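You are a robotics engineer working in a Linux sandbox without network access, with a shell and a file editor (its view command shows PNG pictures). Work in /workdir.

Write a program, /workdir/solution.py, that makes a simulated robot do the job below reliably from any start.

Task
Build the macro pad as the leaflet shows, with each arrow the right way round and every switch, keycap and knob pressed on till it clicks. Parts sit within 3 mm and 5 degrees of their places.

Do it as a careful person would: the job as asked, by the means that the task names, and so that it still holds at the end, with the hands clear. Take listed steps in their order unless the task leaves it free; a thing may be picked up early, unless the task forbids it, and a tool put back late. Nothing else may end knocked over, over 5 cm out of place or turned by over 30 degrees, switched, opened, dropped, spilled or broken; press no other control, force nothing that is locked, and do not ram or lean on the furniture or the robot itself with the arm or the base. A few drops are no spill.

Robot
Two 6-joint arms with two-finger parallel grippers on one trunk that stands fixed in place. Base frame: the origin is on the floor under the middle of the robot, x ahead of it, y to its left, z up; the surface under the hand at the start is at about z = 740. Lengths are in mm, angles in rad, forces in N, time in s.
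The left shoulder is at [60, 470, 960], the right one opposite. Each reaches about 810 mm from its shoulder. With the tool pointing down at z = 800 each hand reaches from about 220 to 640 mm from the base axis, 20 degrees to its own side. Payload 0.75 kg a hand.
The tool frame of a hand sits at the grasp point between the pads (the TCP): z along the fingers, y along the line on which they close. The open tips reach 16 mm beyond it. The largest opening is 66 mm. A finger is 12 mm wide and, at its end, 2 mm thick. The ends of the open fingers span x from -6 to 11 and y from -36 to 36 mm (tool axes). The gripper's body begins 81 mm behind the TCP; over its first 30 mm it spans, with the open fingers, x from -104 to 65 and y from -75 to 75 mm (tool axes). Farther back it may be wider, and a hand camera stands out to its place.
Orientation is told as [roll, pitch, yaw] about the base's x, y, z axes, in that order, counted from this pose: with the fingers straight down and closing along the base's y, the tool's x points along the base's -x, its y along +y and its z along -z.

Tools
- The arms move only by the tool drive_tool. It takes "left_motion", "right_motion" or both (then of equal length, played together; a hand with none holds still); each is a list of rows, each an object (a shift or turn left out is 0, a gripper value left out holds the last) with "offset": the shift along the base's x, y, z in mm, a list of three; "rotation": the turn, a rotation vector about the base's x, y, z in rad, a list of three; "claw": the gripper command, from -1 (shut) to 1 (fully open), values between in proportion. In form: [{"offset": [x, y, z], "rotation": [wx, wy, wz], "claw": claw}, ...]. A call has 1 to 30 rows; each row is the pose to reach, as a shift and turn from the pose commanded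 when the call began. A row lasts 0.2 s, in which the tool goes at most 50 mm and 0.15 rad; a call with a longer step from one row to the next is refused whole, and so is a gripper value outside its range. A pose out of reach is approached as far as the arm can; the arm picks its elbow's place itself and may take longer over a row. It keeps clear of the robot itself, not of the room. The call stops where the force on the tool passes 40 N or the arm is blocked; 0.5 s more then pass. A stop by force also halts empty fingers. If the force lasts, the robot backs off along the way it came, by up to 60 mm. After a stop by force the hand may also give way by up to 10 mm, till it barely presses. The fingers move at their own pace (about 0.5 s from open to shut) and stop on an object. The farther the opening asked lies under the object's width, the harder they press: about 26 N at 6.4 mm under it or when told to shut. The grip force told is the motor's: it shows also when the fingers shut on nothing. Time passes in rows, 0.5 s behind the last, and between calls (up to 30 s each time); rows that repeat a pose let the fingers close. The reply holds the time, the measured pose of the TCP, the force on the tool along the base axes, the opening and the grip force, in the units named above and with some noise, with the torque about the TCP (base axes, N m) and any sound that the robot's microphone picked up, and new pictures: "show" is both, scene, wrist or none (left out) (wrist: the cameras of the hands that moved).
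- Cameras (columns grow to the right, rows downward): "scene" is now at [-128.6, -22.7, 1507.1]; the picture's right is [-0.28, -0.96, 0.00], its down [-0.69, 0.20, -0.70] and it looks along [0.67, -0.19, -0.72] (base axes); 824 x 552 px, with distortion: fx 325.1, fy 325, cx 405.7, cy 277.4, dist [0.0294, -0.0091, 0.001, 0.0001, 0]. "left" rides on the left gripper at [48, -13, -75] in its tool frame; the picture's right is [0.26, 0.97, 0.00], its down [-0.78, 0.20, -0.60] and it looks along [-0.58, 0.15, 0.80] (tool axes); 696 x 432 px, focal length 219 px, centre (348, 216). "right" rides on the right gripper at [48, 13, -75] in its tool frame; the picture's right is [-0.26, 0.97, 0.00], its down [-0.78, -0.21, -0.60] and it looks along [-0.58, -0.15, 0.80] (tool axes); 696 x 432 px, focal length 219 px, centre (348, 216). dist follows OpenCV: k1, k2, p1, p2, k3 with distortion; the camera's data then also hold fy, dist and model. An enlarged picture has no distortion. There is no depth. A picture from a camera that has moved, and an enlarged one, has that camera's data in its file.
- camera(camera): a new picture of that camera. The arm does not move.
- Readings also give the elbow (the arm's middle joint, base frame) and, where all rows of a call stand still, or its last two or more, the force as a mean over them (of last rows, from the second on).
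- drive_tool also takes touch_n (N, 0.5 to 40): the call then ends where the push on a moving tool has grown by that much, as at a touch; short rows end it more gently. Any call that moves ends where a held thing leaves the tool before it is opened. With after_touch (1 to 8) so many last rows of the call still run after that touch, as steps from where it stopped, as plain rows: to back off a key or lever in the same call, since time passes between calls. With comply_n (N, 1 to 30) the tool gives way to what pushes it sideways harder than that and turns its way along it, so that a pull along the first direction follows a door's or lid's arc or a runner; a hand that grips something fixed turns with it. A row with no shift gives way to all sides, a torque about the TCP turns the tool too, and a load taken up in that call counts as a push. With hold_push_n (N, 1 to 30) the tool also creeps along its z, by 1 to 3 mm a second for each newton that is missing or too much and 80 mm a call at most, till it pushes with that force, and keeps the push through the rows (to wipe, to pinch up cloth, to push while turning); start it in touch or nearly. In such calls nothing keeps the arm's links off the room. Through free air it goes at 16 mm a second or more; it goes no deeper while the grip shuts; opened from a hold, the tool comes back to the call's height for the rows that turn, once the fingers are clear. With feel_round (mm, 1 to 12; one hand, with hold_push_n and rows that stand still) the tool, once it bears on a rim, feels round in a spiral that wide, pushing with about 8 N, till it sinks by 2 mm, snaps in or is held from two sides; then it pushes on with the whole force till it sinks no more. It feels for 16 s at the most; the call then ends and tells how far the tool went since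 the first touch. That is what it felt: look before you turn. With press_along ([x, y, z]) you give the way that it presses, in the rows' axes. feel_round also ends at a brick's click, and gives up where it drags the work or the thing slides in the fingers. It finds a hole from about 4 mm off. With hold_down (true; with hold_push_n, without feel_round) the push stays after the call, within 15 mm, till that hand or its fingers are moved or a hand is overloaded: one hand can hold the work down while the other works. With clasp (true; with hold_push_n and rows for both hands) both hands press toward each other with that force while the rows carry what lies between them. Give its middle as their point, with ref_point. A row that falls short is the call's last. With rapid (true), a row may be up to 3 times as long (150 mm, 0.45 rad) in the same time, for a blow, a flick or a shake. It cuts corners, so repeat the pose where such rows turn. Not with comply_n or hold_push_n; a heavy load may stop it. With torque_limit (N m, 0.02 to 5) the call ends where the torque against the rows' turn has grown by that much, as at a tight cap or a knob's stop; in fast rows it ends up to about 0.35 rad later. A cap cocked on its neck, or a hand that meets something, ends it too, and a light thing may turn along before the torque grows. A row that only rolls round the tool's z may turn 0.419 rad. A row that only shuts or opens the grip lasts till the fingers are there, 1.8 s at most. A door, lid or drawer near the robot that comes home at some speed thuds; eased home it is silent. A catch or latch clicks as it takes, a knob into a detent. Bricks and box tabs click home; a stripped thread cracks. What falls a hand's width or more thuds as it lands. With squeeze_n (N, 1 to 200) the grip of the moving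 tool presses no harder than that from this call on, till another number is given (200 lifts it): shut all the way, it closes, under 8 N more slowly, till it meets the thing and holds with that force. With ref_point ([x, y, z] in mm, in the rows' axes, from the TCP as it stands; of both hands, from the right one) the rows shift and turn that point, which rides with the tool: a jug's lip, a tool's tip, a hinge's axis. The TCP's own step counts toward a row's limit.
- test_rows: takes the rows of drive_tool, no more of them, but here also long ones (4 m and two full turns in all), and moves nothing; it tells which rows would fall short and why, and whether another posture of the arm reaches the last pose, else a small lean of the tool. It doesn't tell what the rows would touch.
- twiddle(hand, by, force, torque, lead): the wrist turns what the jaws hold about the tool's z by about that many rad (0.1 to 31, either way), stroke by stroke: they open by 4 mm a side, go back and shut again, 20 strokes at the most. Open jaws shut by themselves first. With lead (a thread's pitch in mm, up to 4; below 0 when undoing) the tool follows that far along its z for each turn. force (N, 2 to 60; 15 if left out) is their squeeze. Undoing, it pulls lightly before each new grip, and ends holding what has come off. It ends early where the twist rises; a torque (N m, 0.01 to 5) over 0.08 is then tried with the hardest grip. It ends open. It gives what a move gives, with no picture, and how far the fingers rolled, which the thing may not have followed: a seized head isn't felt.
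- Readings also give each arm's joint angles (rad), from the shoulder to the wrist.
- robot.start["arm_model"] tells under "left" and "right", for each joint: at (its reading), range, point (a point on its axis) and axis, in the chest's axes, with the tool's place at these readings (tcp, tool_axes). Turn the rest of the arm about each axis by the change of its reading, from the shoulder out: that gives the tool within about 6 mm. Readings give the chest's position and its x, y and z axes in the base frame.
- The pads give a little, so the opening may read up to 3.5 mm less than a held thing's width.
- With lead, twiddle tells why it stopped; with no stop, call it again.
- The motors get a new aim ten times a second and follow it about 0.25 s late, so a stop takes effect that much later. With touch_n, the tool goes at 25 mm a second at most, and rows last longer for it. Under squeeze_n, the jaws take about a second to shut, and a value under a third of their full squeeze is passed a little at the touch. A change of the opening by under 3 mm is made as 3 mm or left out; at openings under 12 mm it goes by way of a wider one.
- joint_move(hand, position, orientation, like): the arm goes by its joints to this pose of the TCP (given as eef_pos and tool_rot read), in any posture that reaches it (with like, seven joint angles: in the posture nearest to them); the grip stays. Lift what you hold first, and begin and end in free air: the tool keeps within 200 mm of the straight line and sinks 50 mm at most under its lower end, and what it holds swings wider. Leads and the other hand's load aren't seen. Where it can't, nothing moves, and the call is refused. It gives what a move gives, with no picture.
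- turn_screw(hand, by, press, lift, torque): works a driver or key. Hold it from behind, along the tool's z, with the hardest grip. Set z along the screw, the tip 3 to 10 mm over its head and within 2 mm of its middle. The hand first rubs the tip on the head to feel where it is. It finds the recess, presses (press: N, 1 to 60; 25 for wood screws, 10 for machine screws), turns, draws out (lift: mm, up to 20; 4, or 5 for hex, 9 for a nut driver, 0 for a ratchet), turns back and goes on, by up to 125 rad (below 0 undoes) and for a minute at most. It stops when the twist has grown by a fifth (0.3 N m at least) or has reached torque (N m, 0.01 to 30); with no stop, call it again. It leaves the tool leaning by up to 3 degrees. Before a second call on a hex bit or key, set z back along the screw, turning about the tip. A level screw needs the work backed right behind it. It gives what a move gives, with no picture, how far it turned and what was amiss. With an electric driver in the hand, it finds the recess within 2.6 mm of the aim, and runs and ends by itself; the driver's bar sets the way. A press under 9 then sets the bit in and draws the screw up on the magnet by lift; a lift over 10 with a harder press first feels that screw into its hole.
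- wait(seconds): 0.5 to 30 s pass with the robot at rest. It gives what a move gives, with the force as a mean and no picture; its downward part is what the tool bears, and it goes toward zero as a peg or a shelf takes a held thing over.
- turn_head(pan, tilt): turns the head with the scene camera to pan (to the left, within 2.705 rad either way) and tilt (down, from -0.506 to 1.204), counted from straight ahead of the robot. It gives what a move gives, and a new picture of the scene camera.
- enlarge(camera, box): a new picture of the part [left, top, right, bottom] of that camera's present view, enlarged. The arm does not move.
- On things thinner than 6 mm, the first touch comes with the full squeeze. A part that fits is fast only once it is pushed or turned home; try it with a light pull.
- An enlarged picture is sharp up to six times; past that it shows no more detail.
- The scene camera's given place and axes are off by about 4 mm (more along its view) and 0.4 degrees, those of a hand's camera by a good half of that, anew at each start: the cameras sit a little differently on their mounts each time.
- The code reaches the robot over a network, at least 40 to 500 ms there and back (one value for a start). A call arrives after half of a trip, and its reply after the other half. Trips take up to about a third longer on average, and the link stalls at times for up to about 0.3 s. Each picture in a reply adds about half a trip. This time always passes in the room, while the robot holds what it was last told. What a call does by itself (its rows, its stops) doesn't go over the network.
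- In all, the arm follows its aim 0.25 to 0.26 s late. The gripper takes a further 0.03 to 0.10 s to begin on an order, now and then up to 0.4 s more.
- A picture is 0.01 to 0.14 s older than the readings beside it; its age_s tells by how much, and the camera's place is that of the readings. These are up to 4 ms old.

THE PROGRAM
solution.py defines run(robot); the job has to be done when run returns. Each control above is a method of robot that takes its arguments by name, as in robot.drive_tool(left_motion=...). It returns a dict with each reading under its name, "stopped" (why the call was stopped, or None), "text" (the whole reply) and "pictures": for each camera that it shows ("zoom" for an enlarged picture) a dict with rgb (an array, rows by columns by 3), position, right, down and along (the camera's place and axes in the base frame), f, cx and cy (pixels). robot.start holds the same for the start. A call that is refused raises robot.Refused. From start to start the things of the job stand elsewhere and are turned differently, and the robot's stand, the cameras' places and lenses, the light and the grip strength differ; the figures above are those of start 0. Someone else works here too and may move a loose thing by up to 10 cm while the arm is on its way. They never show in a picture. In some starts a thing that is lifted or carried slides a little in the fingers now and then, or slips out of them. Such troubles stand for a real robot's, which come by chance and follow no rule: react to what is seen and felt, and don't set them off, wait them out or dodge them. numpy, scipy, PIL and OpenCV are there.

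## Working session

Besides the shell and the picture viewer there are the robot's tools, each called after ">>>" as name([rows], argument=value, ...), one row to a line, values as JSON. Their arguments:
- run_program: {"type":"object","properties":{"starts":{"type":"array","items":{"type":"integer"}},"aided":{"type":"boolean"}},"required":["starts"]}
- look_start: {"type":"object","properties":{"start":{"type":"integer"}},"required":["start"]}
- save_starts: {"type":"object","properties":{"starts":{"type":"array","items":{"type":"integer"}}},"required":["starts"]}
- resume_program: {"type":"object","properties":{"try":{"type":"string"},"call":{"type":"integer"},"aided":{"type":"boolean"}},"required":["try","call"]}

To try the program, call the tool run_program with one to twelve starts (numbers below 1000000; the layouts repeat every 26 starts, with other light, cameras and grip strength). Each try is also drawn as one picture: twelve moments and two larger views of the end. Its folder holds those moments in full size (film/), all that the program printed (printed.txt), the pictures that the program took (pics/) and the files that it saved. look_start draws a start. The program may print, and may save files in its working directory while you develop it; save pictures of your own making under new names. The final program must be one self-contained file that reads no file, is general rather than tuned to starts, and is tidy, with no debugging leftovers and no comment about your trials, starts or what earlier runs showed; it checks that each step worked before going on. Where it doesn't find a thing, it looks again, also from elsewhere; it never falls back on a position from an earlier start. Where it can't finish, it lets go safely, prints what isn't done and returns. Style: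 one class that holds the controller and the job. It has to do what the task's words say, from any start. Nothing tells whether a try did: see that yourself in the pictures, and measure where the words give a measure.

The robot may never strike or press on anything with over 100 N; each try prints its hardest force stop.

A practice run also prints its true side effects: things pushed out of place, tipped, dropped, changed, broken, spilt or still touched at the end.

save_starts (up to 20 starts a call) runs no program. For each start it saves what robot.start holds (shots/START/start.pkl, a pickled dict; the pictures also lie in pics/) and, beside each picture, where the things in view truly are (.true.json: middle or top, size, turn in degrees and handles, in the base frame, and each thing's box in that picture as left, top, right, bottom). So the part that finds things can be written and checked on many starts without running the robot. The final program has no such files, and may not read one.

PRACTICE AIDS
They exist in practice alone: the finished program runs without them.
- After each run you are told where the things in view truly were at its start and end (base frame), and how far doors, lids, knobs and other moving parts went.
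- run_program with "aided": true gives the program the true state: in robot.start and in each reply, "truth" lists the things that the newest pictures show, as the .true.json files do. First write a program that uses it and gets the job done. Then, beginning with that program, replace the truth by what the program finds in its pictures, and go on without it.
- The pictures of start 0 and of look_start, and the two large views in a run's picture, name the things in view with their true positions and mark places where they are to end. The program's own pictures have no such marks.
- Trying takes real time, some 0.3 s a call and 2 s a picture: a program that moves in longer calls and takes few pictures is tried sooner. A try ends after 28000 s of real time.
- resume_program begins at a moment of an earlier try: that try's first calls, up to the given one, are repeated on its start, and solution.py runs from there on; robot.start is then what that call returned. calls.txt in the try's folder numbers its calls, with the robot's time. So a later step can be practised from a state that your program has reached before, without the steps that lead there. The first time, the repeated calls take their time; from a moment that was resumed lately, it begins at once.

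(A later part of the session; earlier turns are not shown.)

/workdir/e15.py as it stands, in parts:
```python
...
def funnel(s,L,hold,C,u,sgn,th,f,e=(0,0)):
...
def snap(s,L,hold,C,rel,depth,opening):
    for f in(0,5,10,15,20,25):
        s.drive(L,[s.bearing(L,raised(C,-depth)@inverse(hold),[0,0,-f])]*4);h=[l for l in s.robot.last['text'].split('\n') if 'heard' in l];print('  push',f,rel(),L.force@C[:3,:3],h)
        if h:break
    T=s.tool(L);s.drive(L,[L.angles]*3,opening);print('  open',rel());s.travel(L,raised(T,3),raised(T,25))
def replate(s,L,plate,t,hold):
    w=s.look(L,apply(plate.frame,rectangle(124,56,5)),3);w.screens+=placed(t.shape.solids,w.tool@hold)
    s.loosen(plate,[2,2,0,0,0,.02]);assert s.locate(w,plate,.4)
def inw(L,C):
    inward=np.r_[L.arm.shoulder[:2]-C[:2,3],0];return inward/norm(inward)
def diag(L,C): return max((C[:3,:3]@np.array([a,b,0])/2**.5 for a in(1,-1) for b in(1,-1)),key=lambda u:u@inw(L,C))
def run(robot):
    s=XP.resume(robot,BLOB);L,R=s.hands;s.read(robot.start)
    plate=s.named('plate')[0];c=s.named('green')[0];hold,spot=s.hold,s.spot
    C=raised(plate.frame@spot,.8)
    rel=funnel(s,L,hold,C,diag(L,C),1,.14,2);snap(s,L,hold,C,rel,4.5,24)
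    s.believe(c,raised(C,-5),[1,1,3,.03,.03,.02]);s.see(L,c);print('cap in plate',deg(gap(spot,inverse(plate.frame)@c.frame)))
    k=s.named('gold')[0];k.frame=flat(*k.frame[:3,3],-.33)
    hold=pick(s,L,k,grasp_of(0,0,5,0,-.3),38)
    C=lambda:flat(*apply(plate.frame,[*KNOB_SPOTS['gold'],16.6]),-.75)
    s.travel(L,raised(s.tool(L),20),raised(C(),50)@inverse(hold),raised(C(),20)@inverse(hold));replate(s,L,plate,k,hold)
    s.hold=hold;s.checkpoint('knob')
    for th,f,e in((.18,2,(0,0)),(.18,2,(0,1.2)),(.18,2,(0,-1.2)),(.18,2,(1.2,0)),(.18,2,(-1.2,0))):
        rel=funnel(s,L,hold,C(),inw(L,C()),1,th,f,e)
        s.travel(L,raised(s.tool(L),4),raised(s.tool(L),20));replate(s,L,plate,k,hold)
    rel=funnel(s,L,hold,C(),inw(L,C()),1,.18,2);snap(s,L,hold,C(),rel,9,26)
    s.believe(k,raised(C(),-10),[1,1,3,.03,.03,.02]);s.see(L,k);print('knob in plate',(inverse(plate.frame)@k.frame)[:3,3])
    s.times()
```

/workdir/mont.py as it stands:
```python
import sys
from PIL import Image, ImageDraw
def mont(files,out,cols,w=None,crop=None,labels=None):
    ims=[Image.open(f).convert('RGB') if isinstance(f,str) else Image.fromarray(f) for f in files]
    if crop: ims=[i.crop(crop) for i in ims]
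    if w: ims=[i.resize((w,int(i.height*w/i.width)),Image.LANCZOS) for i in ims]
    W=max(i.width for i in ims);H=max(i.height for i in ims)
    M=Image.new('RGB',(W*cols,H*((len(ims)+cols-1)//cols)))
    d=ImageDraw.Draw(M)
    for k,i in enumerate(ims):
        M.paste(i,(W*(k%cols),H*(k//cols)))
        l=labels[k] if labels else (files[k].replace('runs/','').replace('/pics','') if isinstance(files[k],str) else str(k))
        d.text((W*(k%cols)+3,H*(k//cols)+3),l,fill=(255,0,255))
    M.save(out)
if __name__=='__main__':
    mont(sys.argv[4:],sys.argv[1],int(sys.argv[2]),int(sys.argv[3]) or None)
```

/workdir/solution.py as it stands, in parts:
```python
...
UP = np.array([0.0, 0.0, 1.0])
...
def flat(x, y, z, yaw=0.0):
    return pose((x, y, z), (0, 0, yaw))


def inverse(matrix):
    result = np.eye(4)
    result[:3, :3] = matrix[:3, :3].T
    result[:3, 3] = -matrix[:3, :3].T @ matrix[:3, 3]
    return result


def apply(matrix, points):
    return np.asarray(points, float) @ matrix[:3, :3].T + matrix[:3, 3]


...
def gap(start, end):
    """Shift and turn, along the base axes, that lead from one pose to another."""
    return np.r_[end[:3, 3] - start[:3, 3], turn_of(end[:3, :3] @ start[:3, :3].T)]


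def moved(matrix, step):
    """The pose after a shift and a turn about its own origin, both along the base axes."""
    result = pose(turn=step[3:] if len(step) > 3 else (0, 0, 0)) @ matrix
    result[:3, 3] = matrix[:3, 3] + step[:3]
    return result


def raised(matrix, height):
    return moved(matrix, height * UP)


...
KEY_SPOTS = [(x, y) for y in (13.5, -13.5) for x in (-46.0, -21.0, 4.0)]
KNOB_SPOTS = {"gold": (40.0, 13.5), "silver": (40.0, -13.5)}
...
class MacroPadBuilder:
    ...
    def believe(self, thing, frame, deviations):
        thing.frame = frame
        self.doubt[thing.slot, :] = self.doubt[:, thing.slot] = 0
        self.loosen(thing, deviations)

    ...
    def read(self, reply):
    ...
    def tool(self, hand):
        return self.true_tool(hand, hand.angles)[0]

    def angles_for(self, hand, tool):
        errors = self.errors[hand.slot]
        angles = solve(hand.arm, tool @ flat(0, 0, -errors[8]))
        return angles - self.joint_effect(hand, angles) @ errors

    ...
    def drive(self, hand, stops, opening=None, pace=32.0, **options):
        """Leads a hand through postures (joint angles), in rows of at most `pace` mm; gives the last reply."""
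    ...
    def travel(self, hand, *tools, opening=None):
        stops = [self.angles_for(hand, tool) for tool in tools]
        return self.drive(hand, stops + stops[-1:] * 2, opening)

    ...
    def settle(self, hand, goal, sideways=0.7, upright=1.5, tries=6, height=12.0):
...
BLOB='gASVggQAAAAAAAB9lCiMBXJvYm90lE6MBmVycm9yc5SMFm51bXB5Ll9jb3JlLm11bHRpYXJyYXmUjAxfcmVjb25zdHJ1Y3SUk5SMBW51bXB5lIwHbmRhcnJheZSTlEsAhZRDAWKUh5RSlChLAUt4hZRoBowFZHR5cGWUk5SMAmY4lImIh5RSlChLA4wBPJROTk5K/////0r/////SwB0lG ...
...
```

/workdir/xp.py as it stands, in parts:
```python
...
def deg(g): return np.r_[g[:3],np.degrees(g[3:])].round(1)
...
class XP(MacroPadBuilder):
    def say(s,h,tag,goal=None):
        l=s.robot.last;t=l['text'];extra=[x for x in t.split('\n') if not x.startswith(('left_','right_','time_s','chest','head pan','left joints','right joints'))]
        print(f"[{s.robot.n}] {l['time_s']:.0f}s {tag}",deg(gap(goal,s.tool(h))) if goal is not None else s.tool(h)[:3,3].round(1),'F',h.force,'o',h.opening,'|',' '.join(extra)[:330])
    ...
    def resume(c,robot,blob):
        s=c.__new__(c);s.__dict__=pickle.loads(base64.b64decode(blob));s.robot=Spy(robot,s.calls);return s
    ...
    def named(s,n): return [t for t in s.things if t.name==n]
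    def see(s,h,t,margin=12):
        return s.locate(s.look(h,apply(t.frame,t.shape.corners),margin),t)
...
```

```bash
cd /workdir && head -30 runs/025_start7/printed.txt | cut -c1-200; python3 mont.py tmp/m.png 2 696 $(ls runs/025_start7/fit_*.jpg | head -4) $(ls runs/025_start7/fit_*.jpg | tail -2)
```

```text
trial 0.14 2 (0, 0)
     desc [-2.4  1.2 -2.1 -0.1 -0.2 -0.3] [ -3.   4. -17.   3.  17.  -0.]
     desc [-0.2  0.1 -0.6  0.   0.2  0.3] [ 0. -2.  1. -2. -1. -3.]
  touch [ 1.9 -1.7  0.   5.8  5.8  0.3] [ 0.84 -0.73  4.7 ]
  slide [-0.8  1.5 -0.8  5.6  5.5 -0.2] [ 4.17 -4.79  2.72]
  level [-0.7  0.6 -2.3  0.  -0.2  0.2] [ 2.95 -1.98  2.52] 
  push 0 [-0.8  0.7 -2.3  0.  -0.2  0.2] [ 3.47 -2.34  3.92] []
  push 5 [-0.7  0.6 -2.6  0.  -0.   0.2] [-0.27  1.3  13.9 ] []
  push 10 [-0.6  0.6 -2.7  0.2  0.2  0.1] [-1.94  1.98 16.99] []
  push 15 [-0.4  0.6 -2.5  0.2  0.   0.3] [-0.26  0.71 20.2 ] []
  push 20 [-0.2  0.5 -2.9  0.1 -0.   0.3] [-2.15  1.37 27.49] []
  push 25 [-0.2  0.5 -2.7  0.2 -0.   0.4] [-2.86  1.02 34.49] []
  open [ 0.3  1.6 -1.6 -0.  -0.5  0.6]
   fit 163 0.37 225 [ 0.8  2.  -2.1 -4.5 -1.9  1.1] sd [1.1 1.1 3.  1.7 1.7 1.2]
cap in plate [-0.  -0.  -4.2 -0.  -0.   0. ]
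   fit 165 0.48 279 [-0.9  0.1 -0.4 -0.   0.2 -0. ] sd [2.1 2.1 0.5 0.3 0.3 1.2]
     desc [ 1.2 -0.2  2.1  0.   0.1  0. ] [  1.   1.   8.  -1. -11.   0.]
     desc [ 1.  -0.2  0.2  0.1 -0.  -0.2] [ 0. -2.  5.  1. -3.  2.]
[168] 280s gripped [ 1.7 -0.4  0.3 -0.  -0.1 -0.2] F [-1.3  0.1  0.1] o 17.9 | 
   fit 170 0.56 282 [ 0.7 -0.1  0.2 -0.   0.3 -0. ] sd [2.  1.  0.3 1.7 1.7 1.7]
   hold change [-0.8  0.1  0.   0.2  0.3 -0. ]
hold vs plan [ 1.  -0.  -0.2  0.1  0.4 -0.2]
   fit 172 0.72 703 [ 0.   0.9 -1.2 -0.2  0.1 -0. ] sd [2.1 2.1 0.4 0.3 0.3 1.2]
checkpoint knob call 172
trial 0.18 2 (0, 0)
     desc [-0.5  0.7 -1.4  0.2  0.1  0.2] [-1. -2. -1.  5. -1. -8.]
  touch [ -2.1   0.5   0.4  -0.8 -10.4   0.3] [-1.07 -0.32  3.6 ]
  slide [  3.7   0.2   1.6  -0.8 -10.8   0.1] [-4.79  0.59  2.8 ]
  level [ 2.6  0.2  1.1 -0.  -0.4 -0.1] [-1.89  0.56  3.  ] 
   fit 178 0.75 666 [ 0.6 -0.3  0.2 -0.  -0.  -0.1] sd [2.1 2.1 0.4 0.2 0.3 1.2]
```

View /workdir/tmp/m.png

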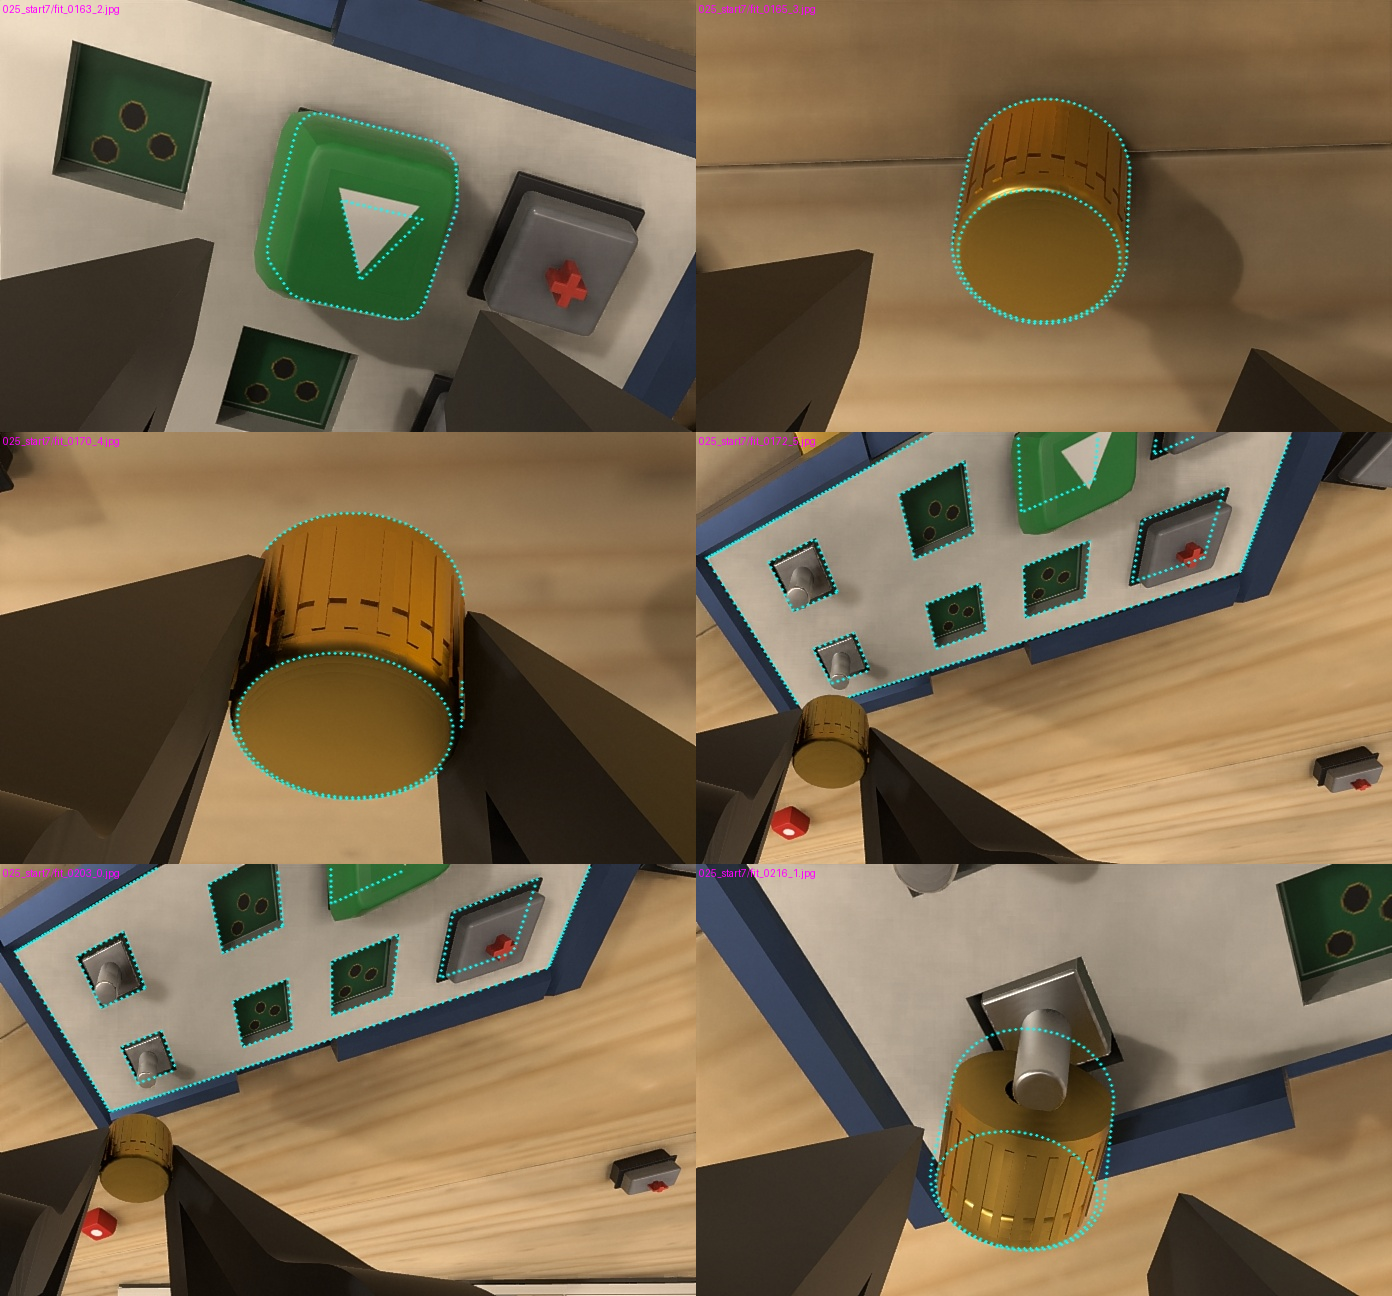

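```bash
cd /workdir
ls start0 start0/pics; python3 - <<'EOF'
import cv2
a=cv2.imread('/workdir/runs/005_start2/pics/003_zoom.png');print(a.shape)
cv2.imwrite('/workdir/tmp/m.png',cv2.resize(a,None,fx=2,fy=2,interpolation=cv2.INTER_CUBIC))
EOF
```

```text
start0:
pics

start0/pics:
000_left.json
000_left.png
000_right.json
000_right.png
000_scene.json
000_scene.png
(549, 824, 3)
```

View /workdir/tmp/m.png

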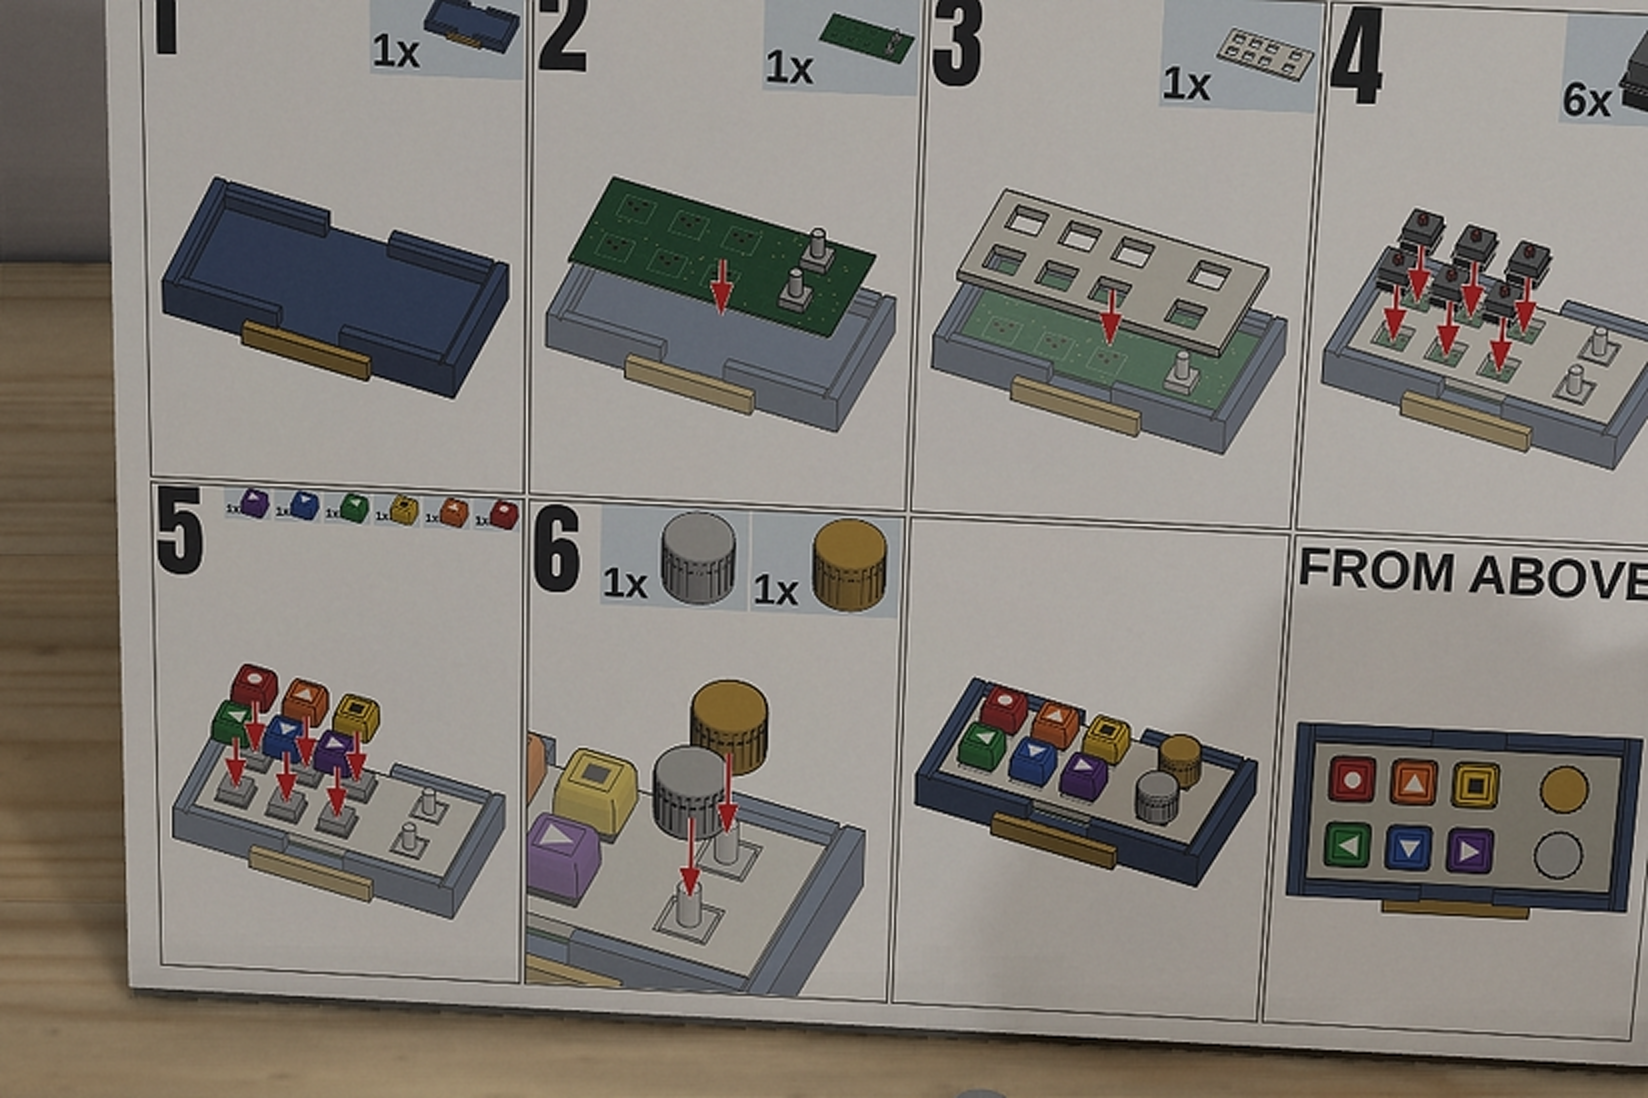

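```bash
cd /workdir && cat > mk.sh <<'EOF'
#!/bin/bash
# mk.sh experiment.py [checkpoint file] [second checkpoint]
cd /workdir
cat src/[a-z]_*.py xp.py > solution.py
if [ -n "$2" ]; then echo "BLOB='$(base64 -w0 $2)'" >> solution.py; fi
if [ -n "$3" ]; then echo "BLOB2='$(base64 -w0 $3)'" >> solution.py; fi
cat $1 >> solution.py
python3 -m py_compile solution.py
EOF
python3 - <<'EOF'
s=open('e15.py').read()
s=s[:s.index('def run(')]+'''
def run(robot):
    if robot.start['time_s']>270: return knob(robot)
    s=XP.resume(robot,BLOB);L,R=s.hands;s.read(robot.start)
    plate=s.named('plate')[0];c=s.named('green')[0];hold=s.hold;spot=flat(*KEY_SPOTS[3],11.5,0)
    C=raised(plate.frame@spot,.8)
    s.travel(L,raised(s.tool(L),10),raised(C,22)@inverse(hold));replate(s,L,plate,c,hold);C=raised(plate.frame@spot,.8)
    rel=funnel(s,L,hold,C,diag(L,C),1,.14,2);snap(s,L,hold,C,rel,3.5,24)
    s.believe(c,raised(C,-3),[1,1,2,.03,.03,.02]);s.see(L,c);print('cap in plate',deg(gap(spot,inverse(plate.frame)@c.frame)))
def knob(robot):
    s=XP.resume(robot,BLOB2);L,R=s.hands;s.read(robot.start)
    plate=s.named('plate')[0];k=s.named('gold')[0];hold=s.hold
    CC=lambda:flat(*apply(plate.frame,[*KNOB_SPOTS['gold'],17.2]),-.75)
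    for th,e,dz in((.3,0,1.5),(.3,1,1.5),(.3,-1,1.5),(.15,0,2),(.15,.8,2),(.15,-.8,2),(0,0,2)):
        C=CC();u=inw(L,C);v=np.cross(UP,u);O=moved(C,e*v)
        rel=lambda:deg(gap(np.eye(4),inverse(C)@s.tool(L)@hold))
        P=lambda m,z,t:moved(O,np.r_[m*u+z*UP,t*v])@inverse(hold)
        print('trial',th,e,dz)
        s.settle(L,P(2.5,3.5,th),.8,1.5,tries=2,height=10)
        s.drive(L,[s.angles_for(L,P(2.5,z,th)) for z in(2,.5,-dz,-dz,-dz)]);print('  touch',rel(),L.force@C[:3,:3])
        for a,b in((2.5,.5),(.5,-1.5)):
            s.drive(L,[s.angles_for(L,P(m,-dz-(2.5-m)*.25,th)) for m in np.linspace(a,b,8)]);print('  slide',b,rel(),L.force@C[:3,:3])
        s.drive(L,[s.angles_for(L,P(-1+i/7,-dz-1-i/4,th*(1-i/7))) for i in(*range(8),7,7)]);print('  level',rel(),L.force@C[:3,:3],'snap' if 'heard' in s.robot.last['text'] else '')
        s.travel(L,raised(s.tool(L),4),raised(s.tool(L),20));replate(s,L,plate,k,hold)
    C=CC();s.settle(L,raised(C,3)@inverse(hold),.8,1.5,tries=2,height=10)
    s.drive(L,[L.plan]*3,hold_push_n=20,feel_round=3,press_along=[0,0,-1]);s.say(L,'feel');print(rel())
'''
open('e16.py','w').write(s)
EOF
./mk.sh e16.py runs/023_start7/cap.ck runs/025_start7/knob.ck; grep -n "^149\|^172" runs/025_start7/calls.txt | cut -c1-100; tail -3 runs/025_start7/calls.txt | cut -c1-150
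```

```text
149:149 247.5 s enlarge
172:172 285.6 s enlarge
214 356.9 s drive_tool
215 358.4 s drive_tool
216 358.6 s enlarge
```

>>> resume_program(try="023_start7", call=149, aided=true)

```text
start 7: the program ran to its end; ended at 270 s after 12 calls; force stops 0; side effects: none; picture: runs/026_start7/film.png
truly, at the start (base frame, mm): macro pad case middle [470.0, 109.0, 750.0], turned 170.0 degrees; keypad circuit board middle [338.0, 306.0, 749.0], turned 147.0 degrees; switch plate middle [328.0, 60.0, 756.0], turned -87.0 degrees; key switch middle [462.0, 190.0, 748.0], turned -84.0 degrees; red keycap middle [521.0, -12.0, 746.0], turned -81.0 degrees; key switch middle [382.0, 211.0, 748.0], turned -127.0 degrees; orange keycap middle [471.0, -13.0, 746.0], turned -30.0 degrees; key switch middle [438.0, 283.0, 748.0], turned -110.0 degrees; yellow keycap middle [415.0, -25.0, 746.0], turned -67.0 degrees; key switch middle [579.0, 239.0, 748.0], turned -78.0 degrees; green keycap middle [459.0, 29.0, 746.0], turned 129.0 degrees; key switch middle [488.0, 275.0, 748.0], turned -121.0 degrees; blue keycap middle [512.0, -97.0, 746.0], turned -91.0 degrees; key switch middle [478.0, 237.0, 748.0], turned -80.0 degrees; purple keycap middle [366.0, -108.0, 746.0], turned 160.0 degrees; gold knob middle [567.0, 296.0, 748.0], turned -112.0 degrees
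truly, at the end (base frame, mm): macro pad case middle [415.0, 114.0, 750.0], turned -95.0 degrees; keypad circuit board middle [417.0, 113.0, 761.0], turned -94.0 degrees; switch plate middle [417.0, 113.0, 756.0], turned -94.0 degrees; key switch middle [441.0, 203.0, 748.0], turned -124.0 degrees; red keycap middle [521.0, -12.0, 746.0], turned -81.0 degrees; key switch middle [382.0, 211.0, 748.0], turned -127.0 degrees; orange keycap middle [471.0, -13.0, 746.0], turned -30.0 degrees; key switch middle [405.0, 135.0, 762.0], turned -94.0 degrees; yellow keycap middle [415.0, -25.0, 746.0], turned -67.0 degrees; green keycap middle [407.0, 160.0, 769.0], turned -93.0 degrees; key switch middle [434.0, 158.0, 762.0], turned -95.0 degrees; blue keycap middle [512.0, -97.0, 746.0], turned -91.0 degrees; key switch middle [407.0, 160.0, 762.0], turned -95.0 degrees; purple keycap middle [366.0, -108.0, 746.0], turned 160.0 degrees; gold knob middle [567.0, 296.0, 748.0], turned -112.0 degrees; silver knob middle [452.0, -65.0, 748.0], turned -6.0 degrees
   fit 151 0.68 683 [ 1.4 -2.   0.2  0.1  0.  -0. ] sd [2.  2.  0.4 0.2 0.2 1.2]
trial 0.14 2 (0, 0)
     desc [-1.3  1.4 -1.1  0.2  0.  -0.1] [-1.  1. -7.  4.  3. -2.]
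     desc [-1.  -0.3 -1.7 -0.2 -0.  -0.2] [-1. -1. -5. -4.  9.  4.]
  touch [-2.  -1.9  0.   5.8 -5.5  0.3] [-0.17 -0.41  1.7 ]
  slide [-0.1  0.1 -0.3  5.6 -5.4  0.1] [-5.47 -7.13  3.33]
  level [-0.3 -0.  -1.2 -0.2 -0.1  0.3] [-3.79 -4.19  2.72] 
  push 0 [-0.3 -0.  -1.2 -0.2 -0.   0.3] [-3.5  -5.27  3.62] []
  push 5 [-0.7 -0.4 -2.6 -0.1  0.1  0.3] [ 1.01  1.14 13.6 ] ['heard: snap']
  open [-1.2 -0.1 -1.8 -0.1  0.4  0.4]
   fit 161 0.68 230 [-0.4 -1.1  1.8 -0.8 -0.9  0.8] sd [1.1 1.1 2.  1.7 1.7 1.2]
cap in plate [ 1.1 -0.3 -0.4  0.9 -0.7  0.8]
```

>>> resume_program(try="025_start7", call=172, aided=true)

```text
start 7: the program ran to its end; ended at 407 s after 54 calls; force stops 0; side effects: pad knob0 is still touched; picture: runs/027_start7/film.png
truly, at the start (base frame, mm): macro pad case middle [470.0, 109.0, 750.0], turned 170.0 degrees; keypad circuit board middle [338.0, 306.0, 749.0], turned 147.0 degrees; switch plate middle [328.0, 60.0, 756.0], turned -87.0 degrees; key switch middle [462.0, 190.0, 748.0], turned -84.0 degrees; red keycap middle [521.0, -12.0, 746.0], turned -81.0 degrees; key switch middle [382.0, 211.0, 748.0], turned -127.0 degrees; orange keycap middle [471.0, -13.0, 746.0], turned -30.0 degrees; key switch middle [438.0, 283.0, 748.0], turned -110.0 degrees; yellow keycap middle [415.0, -25.0, 746.0], turned -67.0 degrees; key switch middle [579.0, 239.0, 748.0], turned -78.0 degrees; green keycap middle [459.0, 29.0, 746.0], turned 129.0 degrees; key switch middle [488.0, 275.0, 748.0], turned -121.0 degrees; blue keycap middle [512.0, -97.0, 746.0], turned -91.0 degrees; key switch middle [478.0, 237.0, 748.0], turned -80.0 degrees; purple keycap middle [366.0, -108.0, 746.0], turned 160.0 degrees; gold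 knob middle [567.0, 296.0, 748.0], turned -112.0 degrees
truly, at the end (base frame, mm): macro pad case middle [416.0, 116.0, 750.0], turned -94.0 degrees; keypad circuit board middle [419.0, 116.0, 761.0], turned -94.0 degrees; switch plate middle [419.0, 116.0, 756.0], turned -94.0 degrees; key switch middle [441.0, 203.0, 748.0], turned -124.0 degrees; red keycap middle [521.0, -12.0, 746.0], turned -81.0 degrees; key switch middle [382.0, 211.0, 748.0], turned -127.0 degrees; orange keycap middle [471.0, -13.0, 746.0], turned -30.0 degrees; key switch middle [407.0, 138.0, 762.0], turned -93.0 degrees; yellow keycap middle [415.0, -25.0, 746.0], turned -67.0 degrees; key switch middle [579.0, 239.0, 748.0], turned -78.0 degrees; green keycap middle [405.0, 139.0, 768.0], turned 177.0 degrees; key switch middle [436.0, 161.0, 762.0], turned -95.0 degrees; blue keycap middle [512.0, -97.0, 746.0], turned -91.0 degrees; key switch middle [409.0, 163.0, 762.0], turned -94.0 degrees; purple keycap middle [366.0, -108.0, 746.0], turned 160.0 degrees; gold knob middle [430.0, 76.0, 770.0], turned -139.0 degrees
0.  -0.   0.1] sd [2.1 2.1 0.4 0.2 0.2 1.2]
trial 0.3 -1 1.5
     desc [ 0.1  0.2  0.5 -0.  -0.3  0. ] [ -1.   2.  -3.  30.   5. -29.]
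  touch [ -1.9   1.6   0.1  -1.1 -17.5  -0.1] [-2.54  0.09  1.4 ]
  slide 0.5 [ -1.    1.   -0.1  -1.4 -17.2  -0.2] [-2.53  0.37  2.1 ]
  slide -1.5 [  0.5   0.8  -0.1  -1.4 -17.1  -0.2] [-8.45  1.01  6.4 ]
  level [-0.3 -0.1 -3.8 -0.1 -0.  -0.4] [-1.98 -0.07  0.1 ] 
   fit 194 0.74 691 [-0.2  0.1 -0.2  0.  -0.  -0. ] sd [2.1 2.1 0.4 0.2 0.2 1.2]
trial 0.15 0 2
     desc [-0.4  1.6 -1.4  0.1  0.1 -0.1] [ 2.  0. -6. -4.  4.  6.]
     desc [-0.7  0.7 -0.8  0.  -0.   0.1] [-1.  1. -5.  7.  4. -9.]
  touch [-3.   0.3 -0.  -0.6 -8.6  0.1] [-1.83  0.35  4.2 ]
  slide 0.5 [ 0.1 -0.1  0.1 -0.6 -8.7  0.1] [-3.39  0.26  2.7 ]
  slide -1.5 [ 1.1 -0.3 -0.7 -0.6 -8.7  0.1] [-6.81 -0.61  4.4 ]
  level [ 0.5 -0.6 -4.  -0.2 -0.1 -0.3] [-2.83 -0.04  0.2 ] 
   fit 202 0.76 666 [ 0.4 -0.1  0.1 -0.   0.  -0.1] sd [2.1 2.1 0.4 0.2 0.2 1.2]
trial 0.15 0.8 2
     desc [-0.9 -0.5  0.6 -0.2 -0.  -0. ] [-1.  3. -4. -4.  5.  2.]
     desc [-0.1  0.7 -1.4  0.1  0.2 -0. ] [ 2. -3.  0. -9. -1. 10.]
  touch [-2.2 -0.2 -0.1 -0.8 -8.7 -0.1] [-0.84  0.17  5.1 ]
  slide 0.5 [ 0.4 -0.5 -1.9 -0.7 -8.6 -0.1] [-2.91 -0.39  0.6 ]
  slide -1.5 [ 1.2 -0.6 -2.5 -0.7 -8.6 -0.1] [-2.73  0.73  0.4 ]
  level [ 0.3 -0.7 -4.3 -0.1 -0.1 -0.1] [-2.68  0.24 -0.1 ] 
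   fit 210 0.75 671 [ 0.4  0.2  0.1 -0.  -0.   0. ] sd [2.1 2.1 0.4 0.2 0.2 1.2]
trial 0.15 -0.8 2
     desc [ 0.2 -0.3 -0.5 -0.2 -0.  -0.1] [ 1. -1. -1. -7.  6.  8.]
  touch [-1.9  0.9  0.  -0.8 -9.   0.3] [-1.15 -0.53  4.8 ]
  slide 0.5 [ 0.   0.8  0.2 -0.5 -8.6  0.1] [-5.59 -0.01  3.4 ]
  slide -1.5 [ 0.8  0.1  0.1 -0.4 -8.3 -0.1] [-9.6   0.62  7.3 ]
  level [ 1.8 -1.1 -0.6 -0.  -0.  -0.3] [-7.56  0.2   6.  ] 
   fit 217 0.76 664 [ 0.1 -1.   0.1  0.  -0.   0. ] sd [2.1 2.1 0.4 0.2 0.2 1.2]
trial 0 0 2
     desc [ 0.1  0.4 -0.3 -0.  -0.2 -0. ] [ 0.  1. -4.  3.  5. -1.]
  touch [-1.6  0.6  0.   0.1 -0.4 -0. ] [-0.65 -0.33  6.4 ]
  slide 0.5 [ 0.4  0.3  0.1  0.1  0.1 -0. ] [-3.9  -0.36  2.7 ]
  slide -1.5 [ 1.1 -0.4 -0.3  0.1  0.3 -0.1] [-6.6  -0.69  3.7 ]
  level [ 1.7 -0.5 -0.7 -0.  -0.4 -0.3] [-1.5  -0.44  8.3 ] 
   fit 224 0.76 673 [ 0.   0.2 -0.2  0.   0.   0. ] sd [2.1 2.1 0.4 0.2 0.2 1.2]
     desc [-0.5  0.3  0.9  0.2  0.2 -0.2] [ 0.  1.  2. -3. -8.  6.]
[226] 407s feel [429.1  76.5 782.5] F [-4.8 -3.8  7.1] o 17.9 | the left tool went since the first touch: [1.7, 3.6, 0.0]
[-0.3  3.4 -9.1 -0.6 -0.8 -1.7]
```

```bash
cd /workdir && ls && wc -l src/*.py xp.py e1[2-6].py && cat mk.sh
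```

```text
__pycache__
base.py
dev.py
e1.py
e10.py
e11.py
e12.py
e13.py
e14.py
e15.py
e16.py
e2.py
e3.py
e4.py
e5.py
e6.py
e7.py
e8.py
e9.py
lay.py
mk.sh
mont.py
pics
runs
shots
solution.py
src
start0
tmp
xp.py
   83 src/a_geom.py
  138 src/b_shapes.py
  228 src/c_fit.py
   62 src/d_arm.py
  236 src/f_core.py
   57 xp.py
   45 e12.py
   40 e13.py
   22 e14.py
   59 e15.py
   68 e16.py
 1038 total
#!/bin/bash
# mk.sh experiment.py [checkpoint file] [second checkpoint]
cd /workdir
cat src/[a-z]_*.py xp.py > solution.py
if [ -n "$2" ]; then echo "BLOB='$(base64 -w0 $2)'" >> solution.py; fi
if [ -n "$3" ]; then echo "BLOB2='$(base64 -w0 $3)'" >> solution.py; fi
cat $1 >> solution.py
python3 -m py_compile solution.py
```

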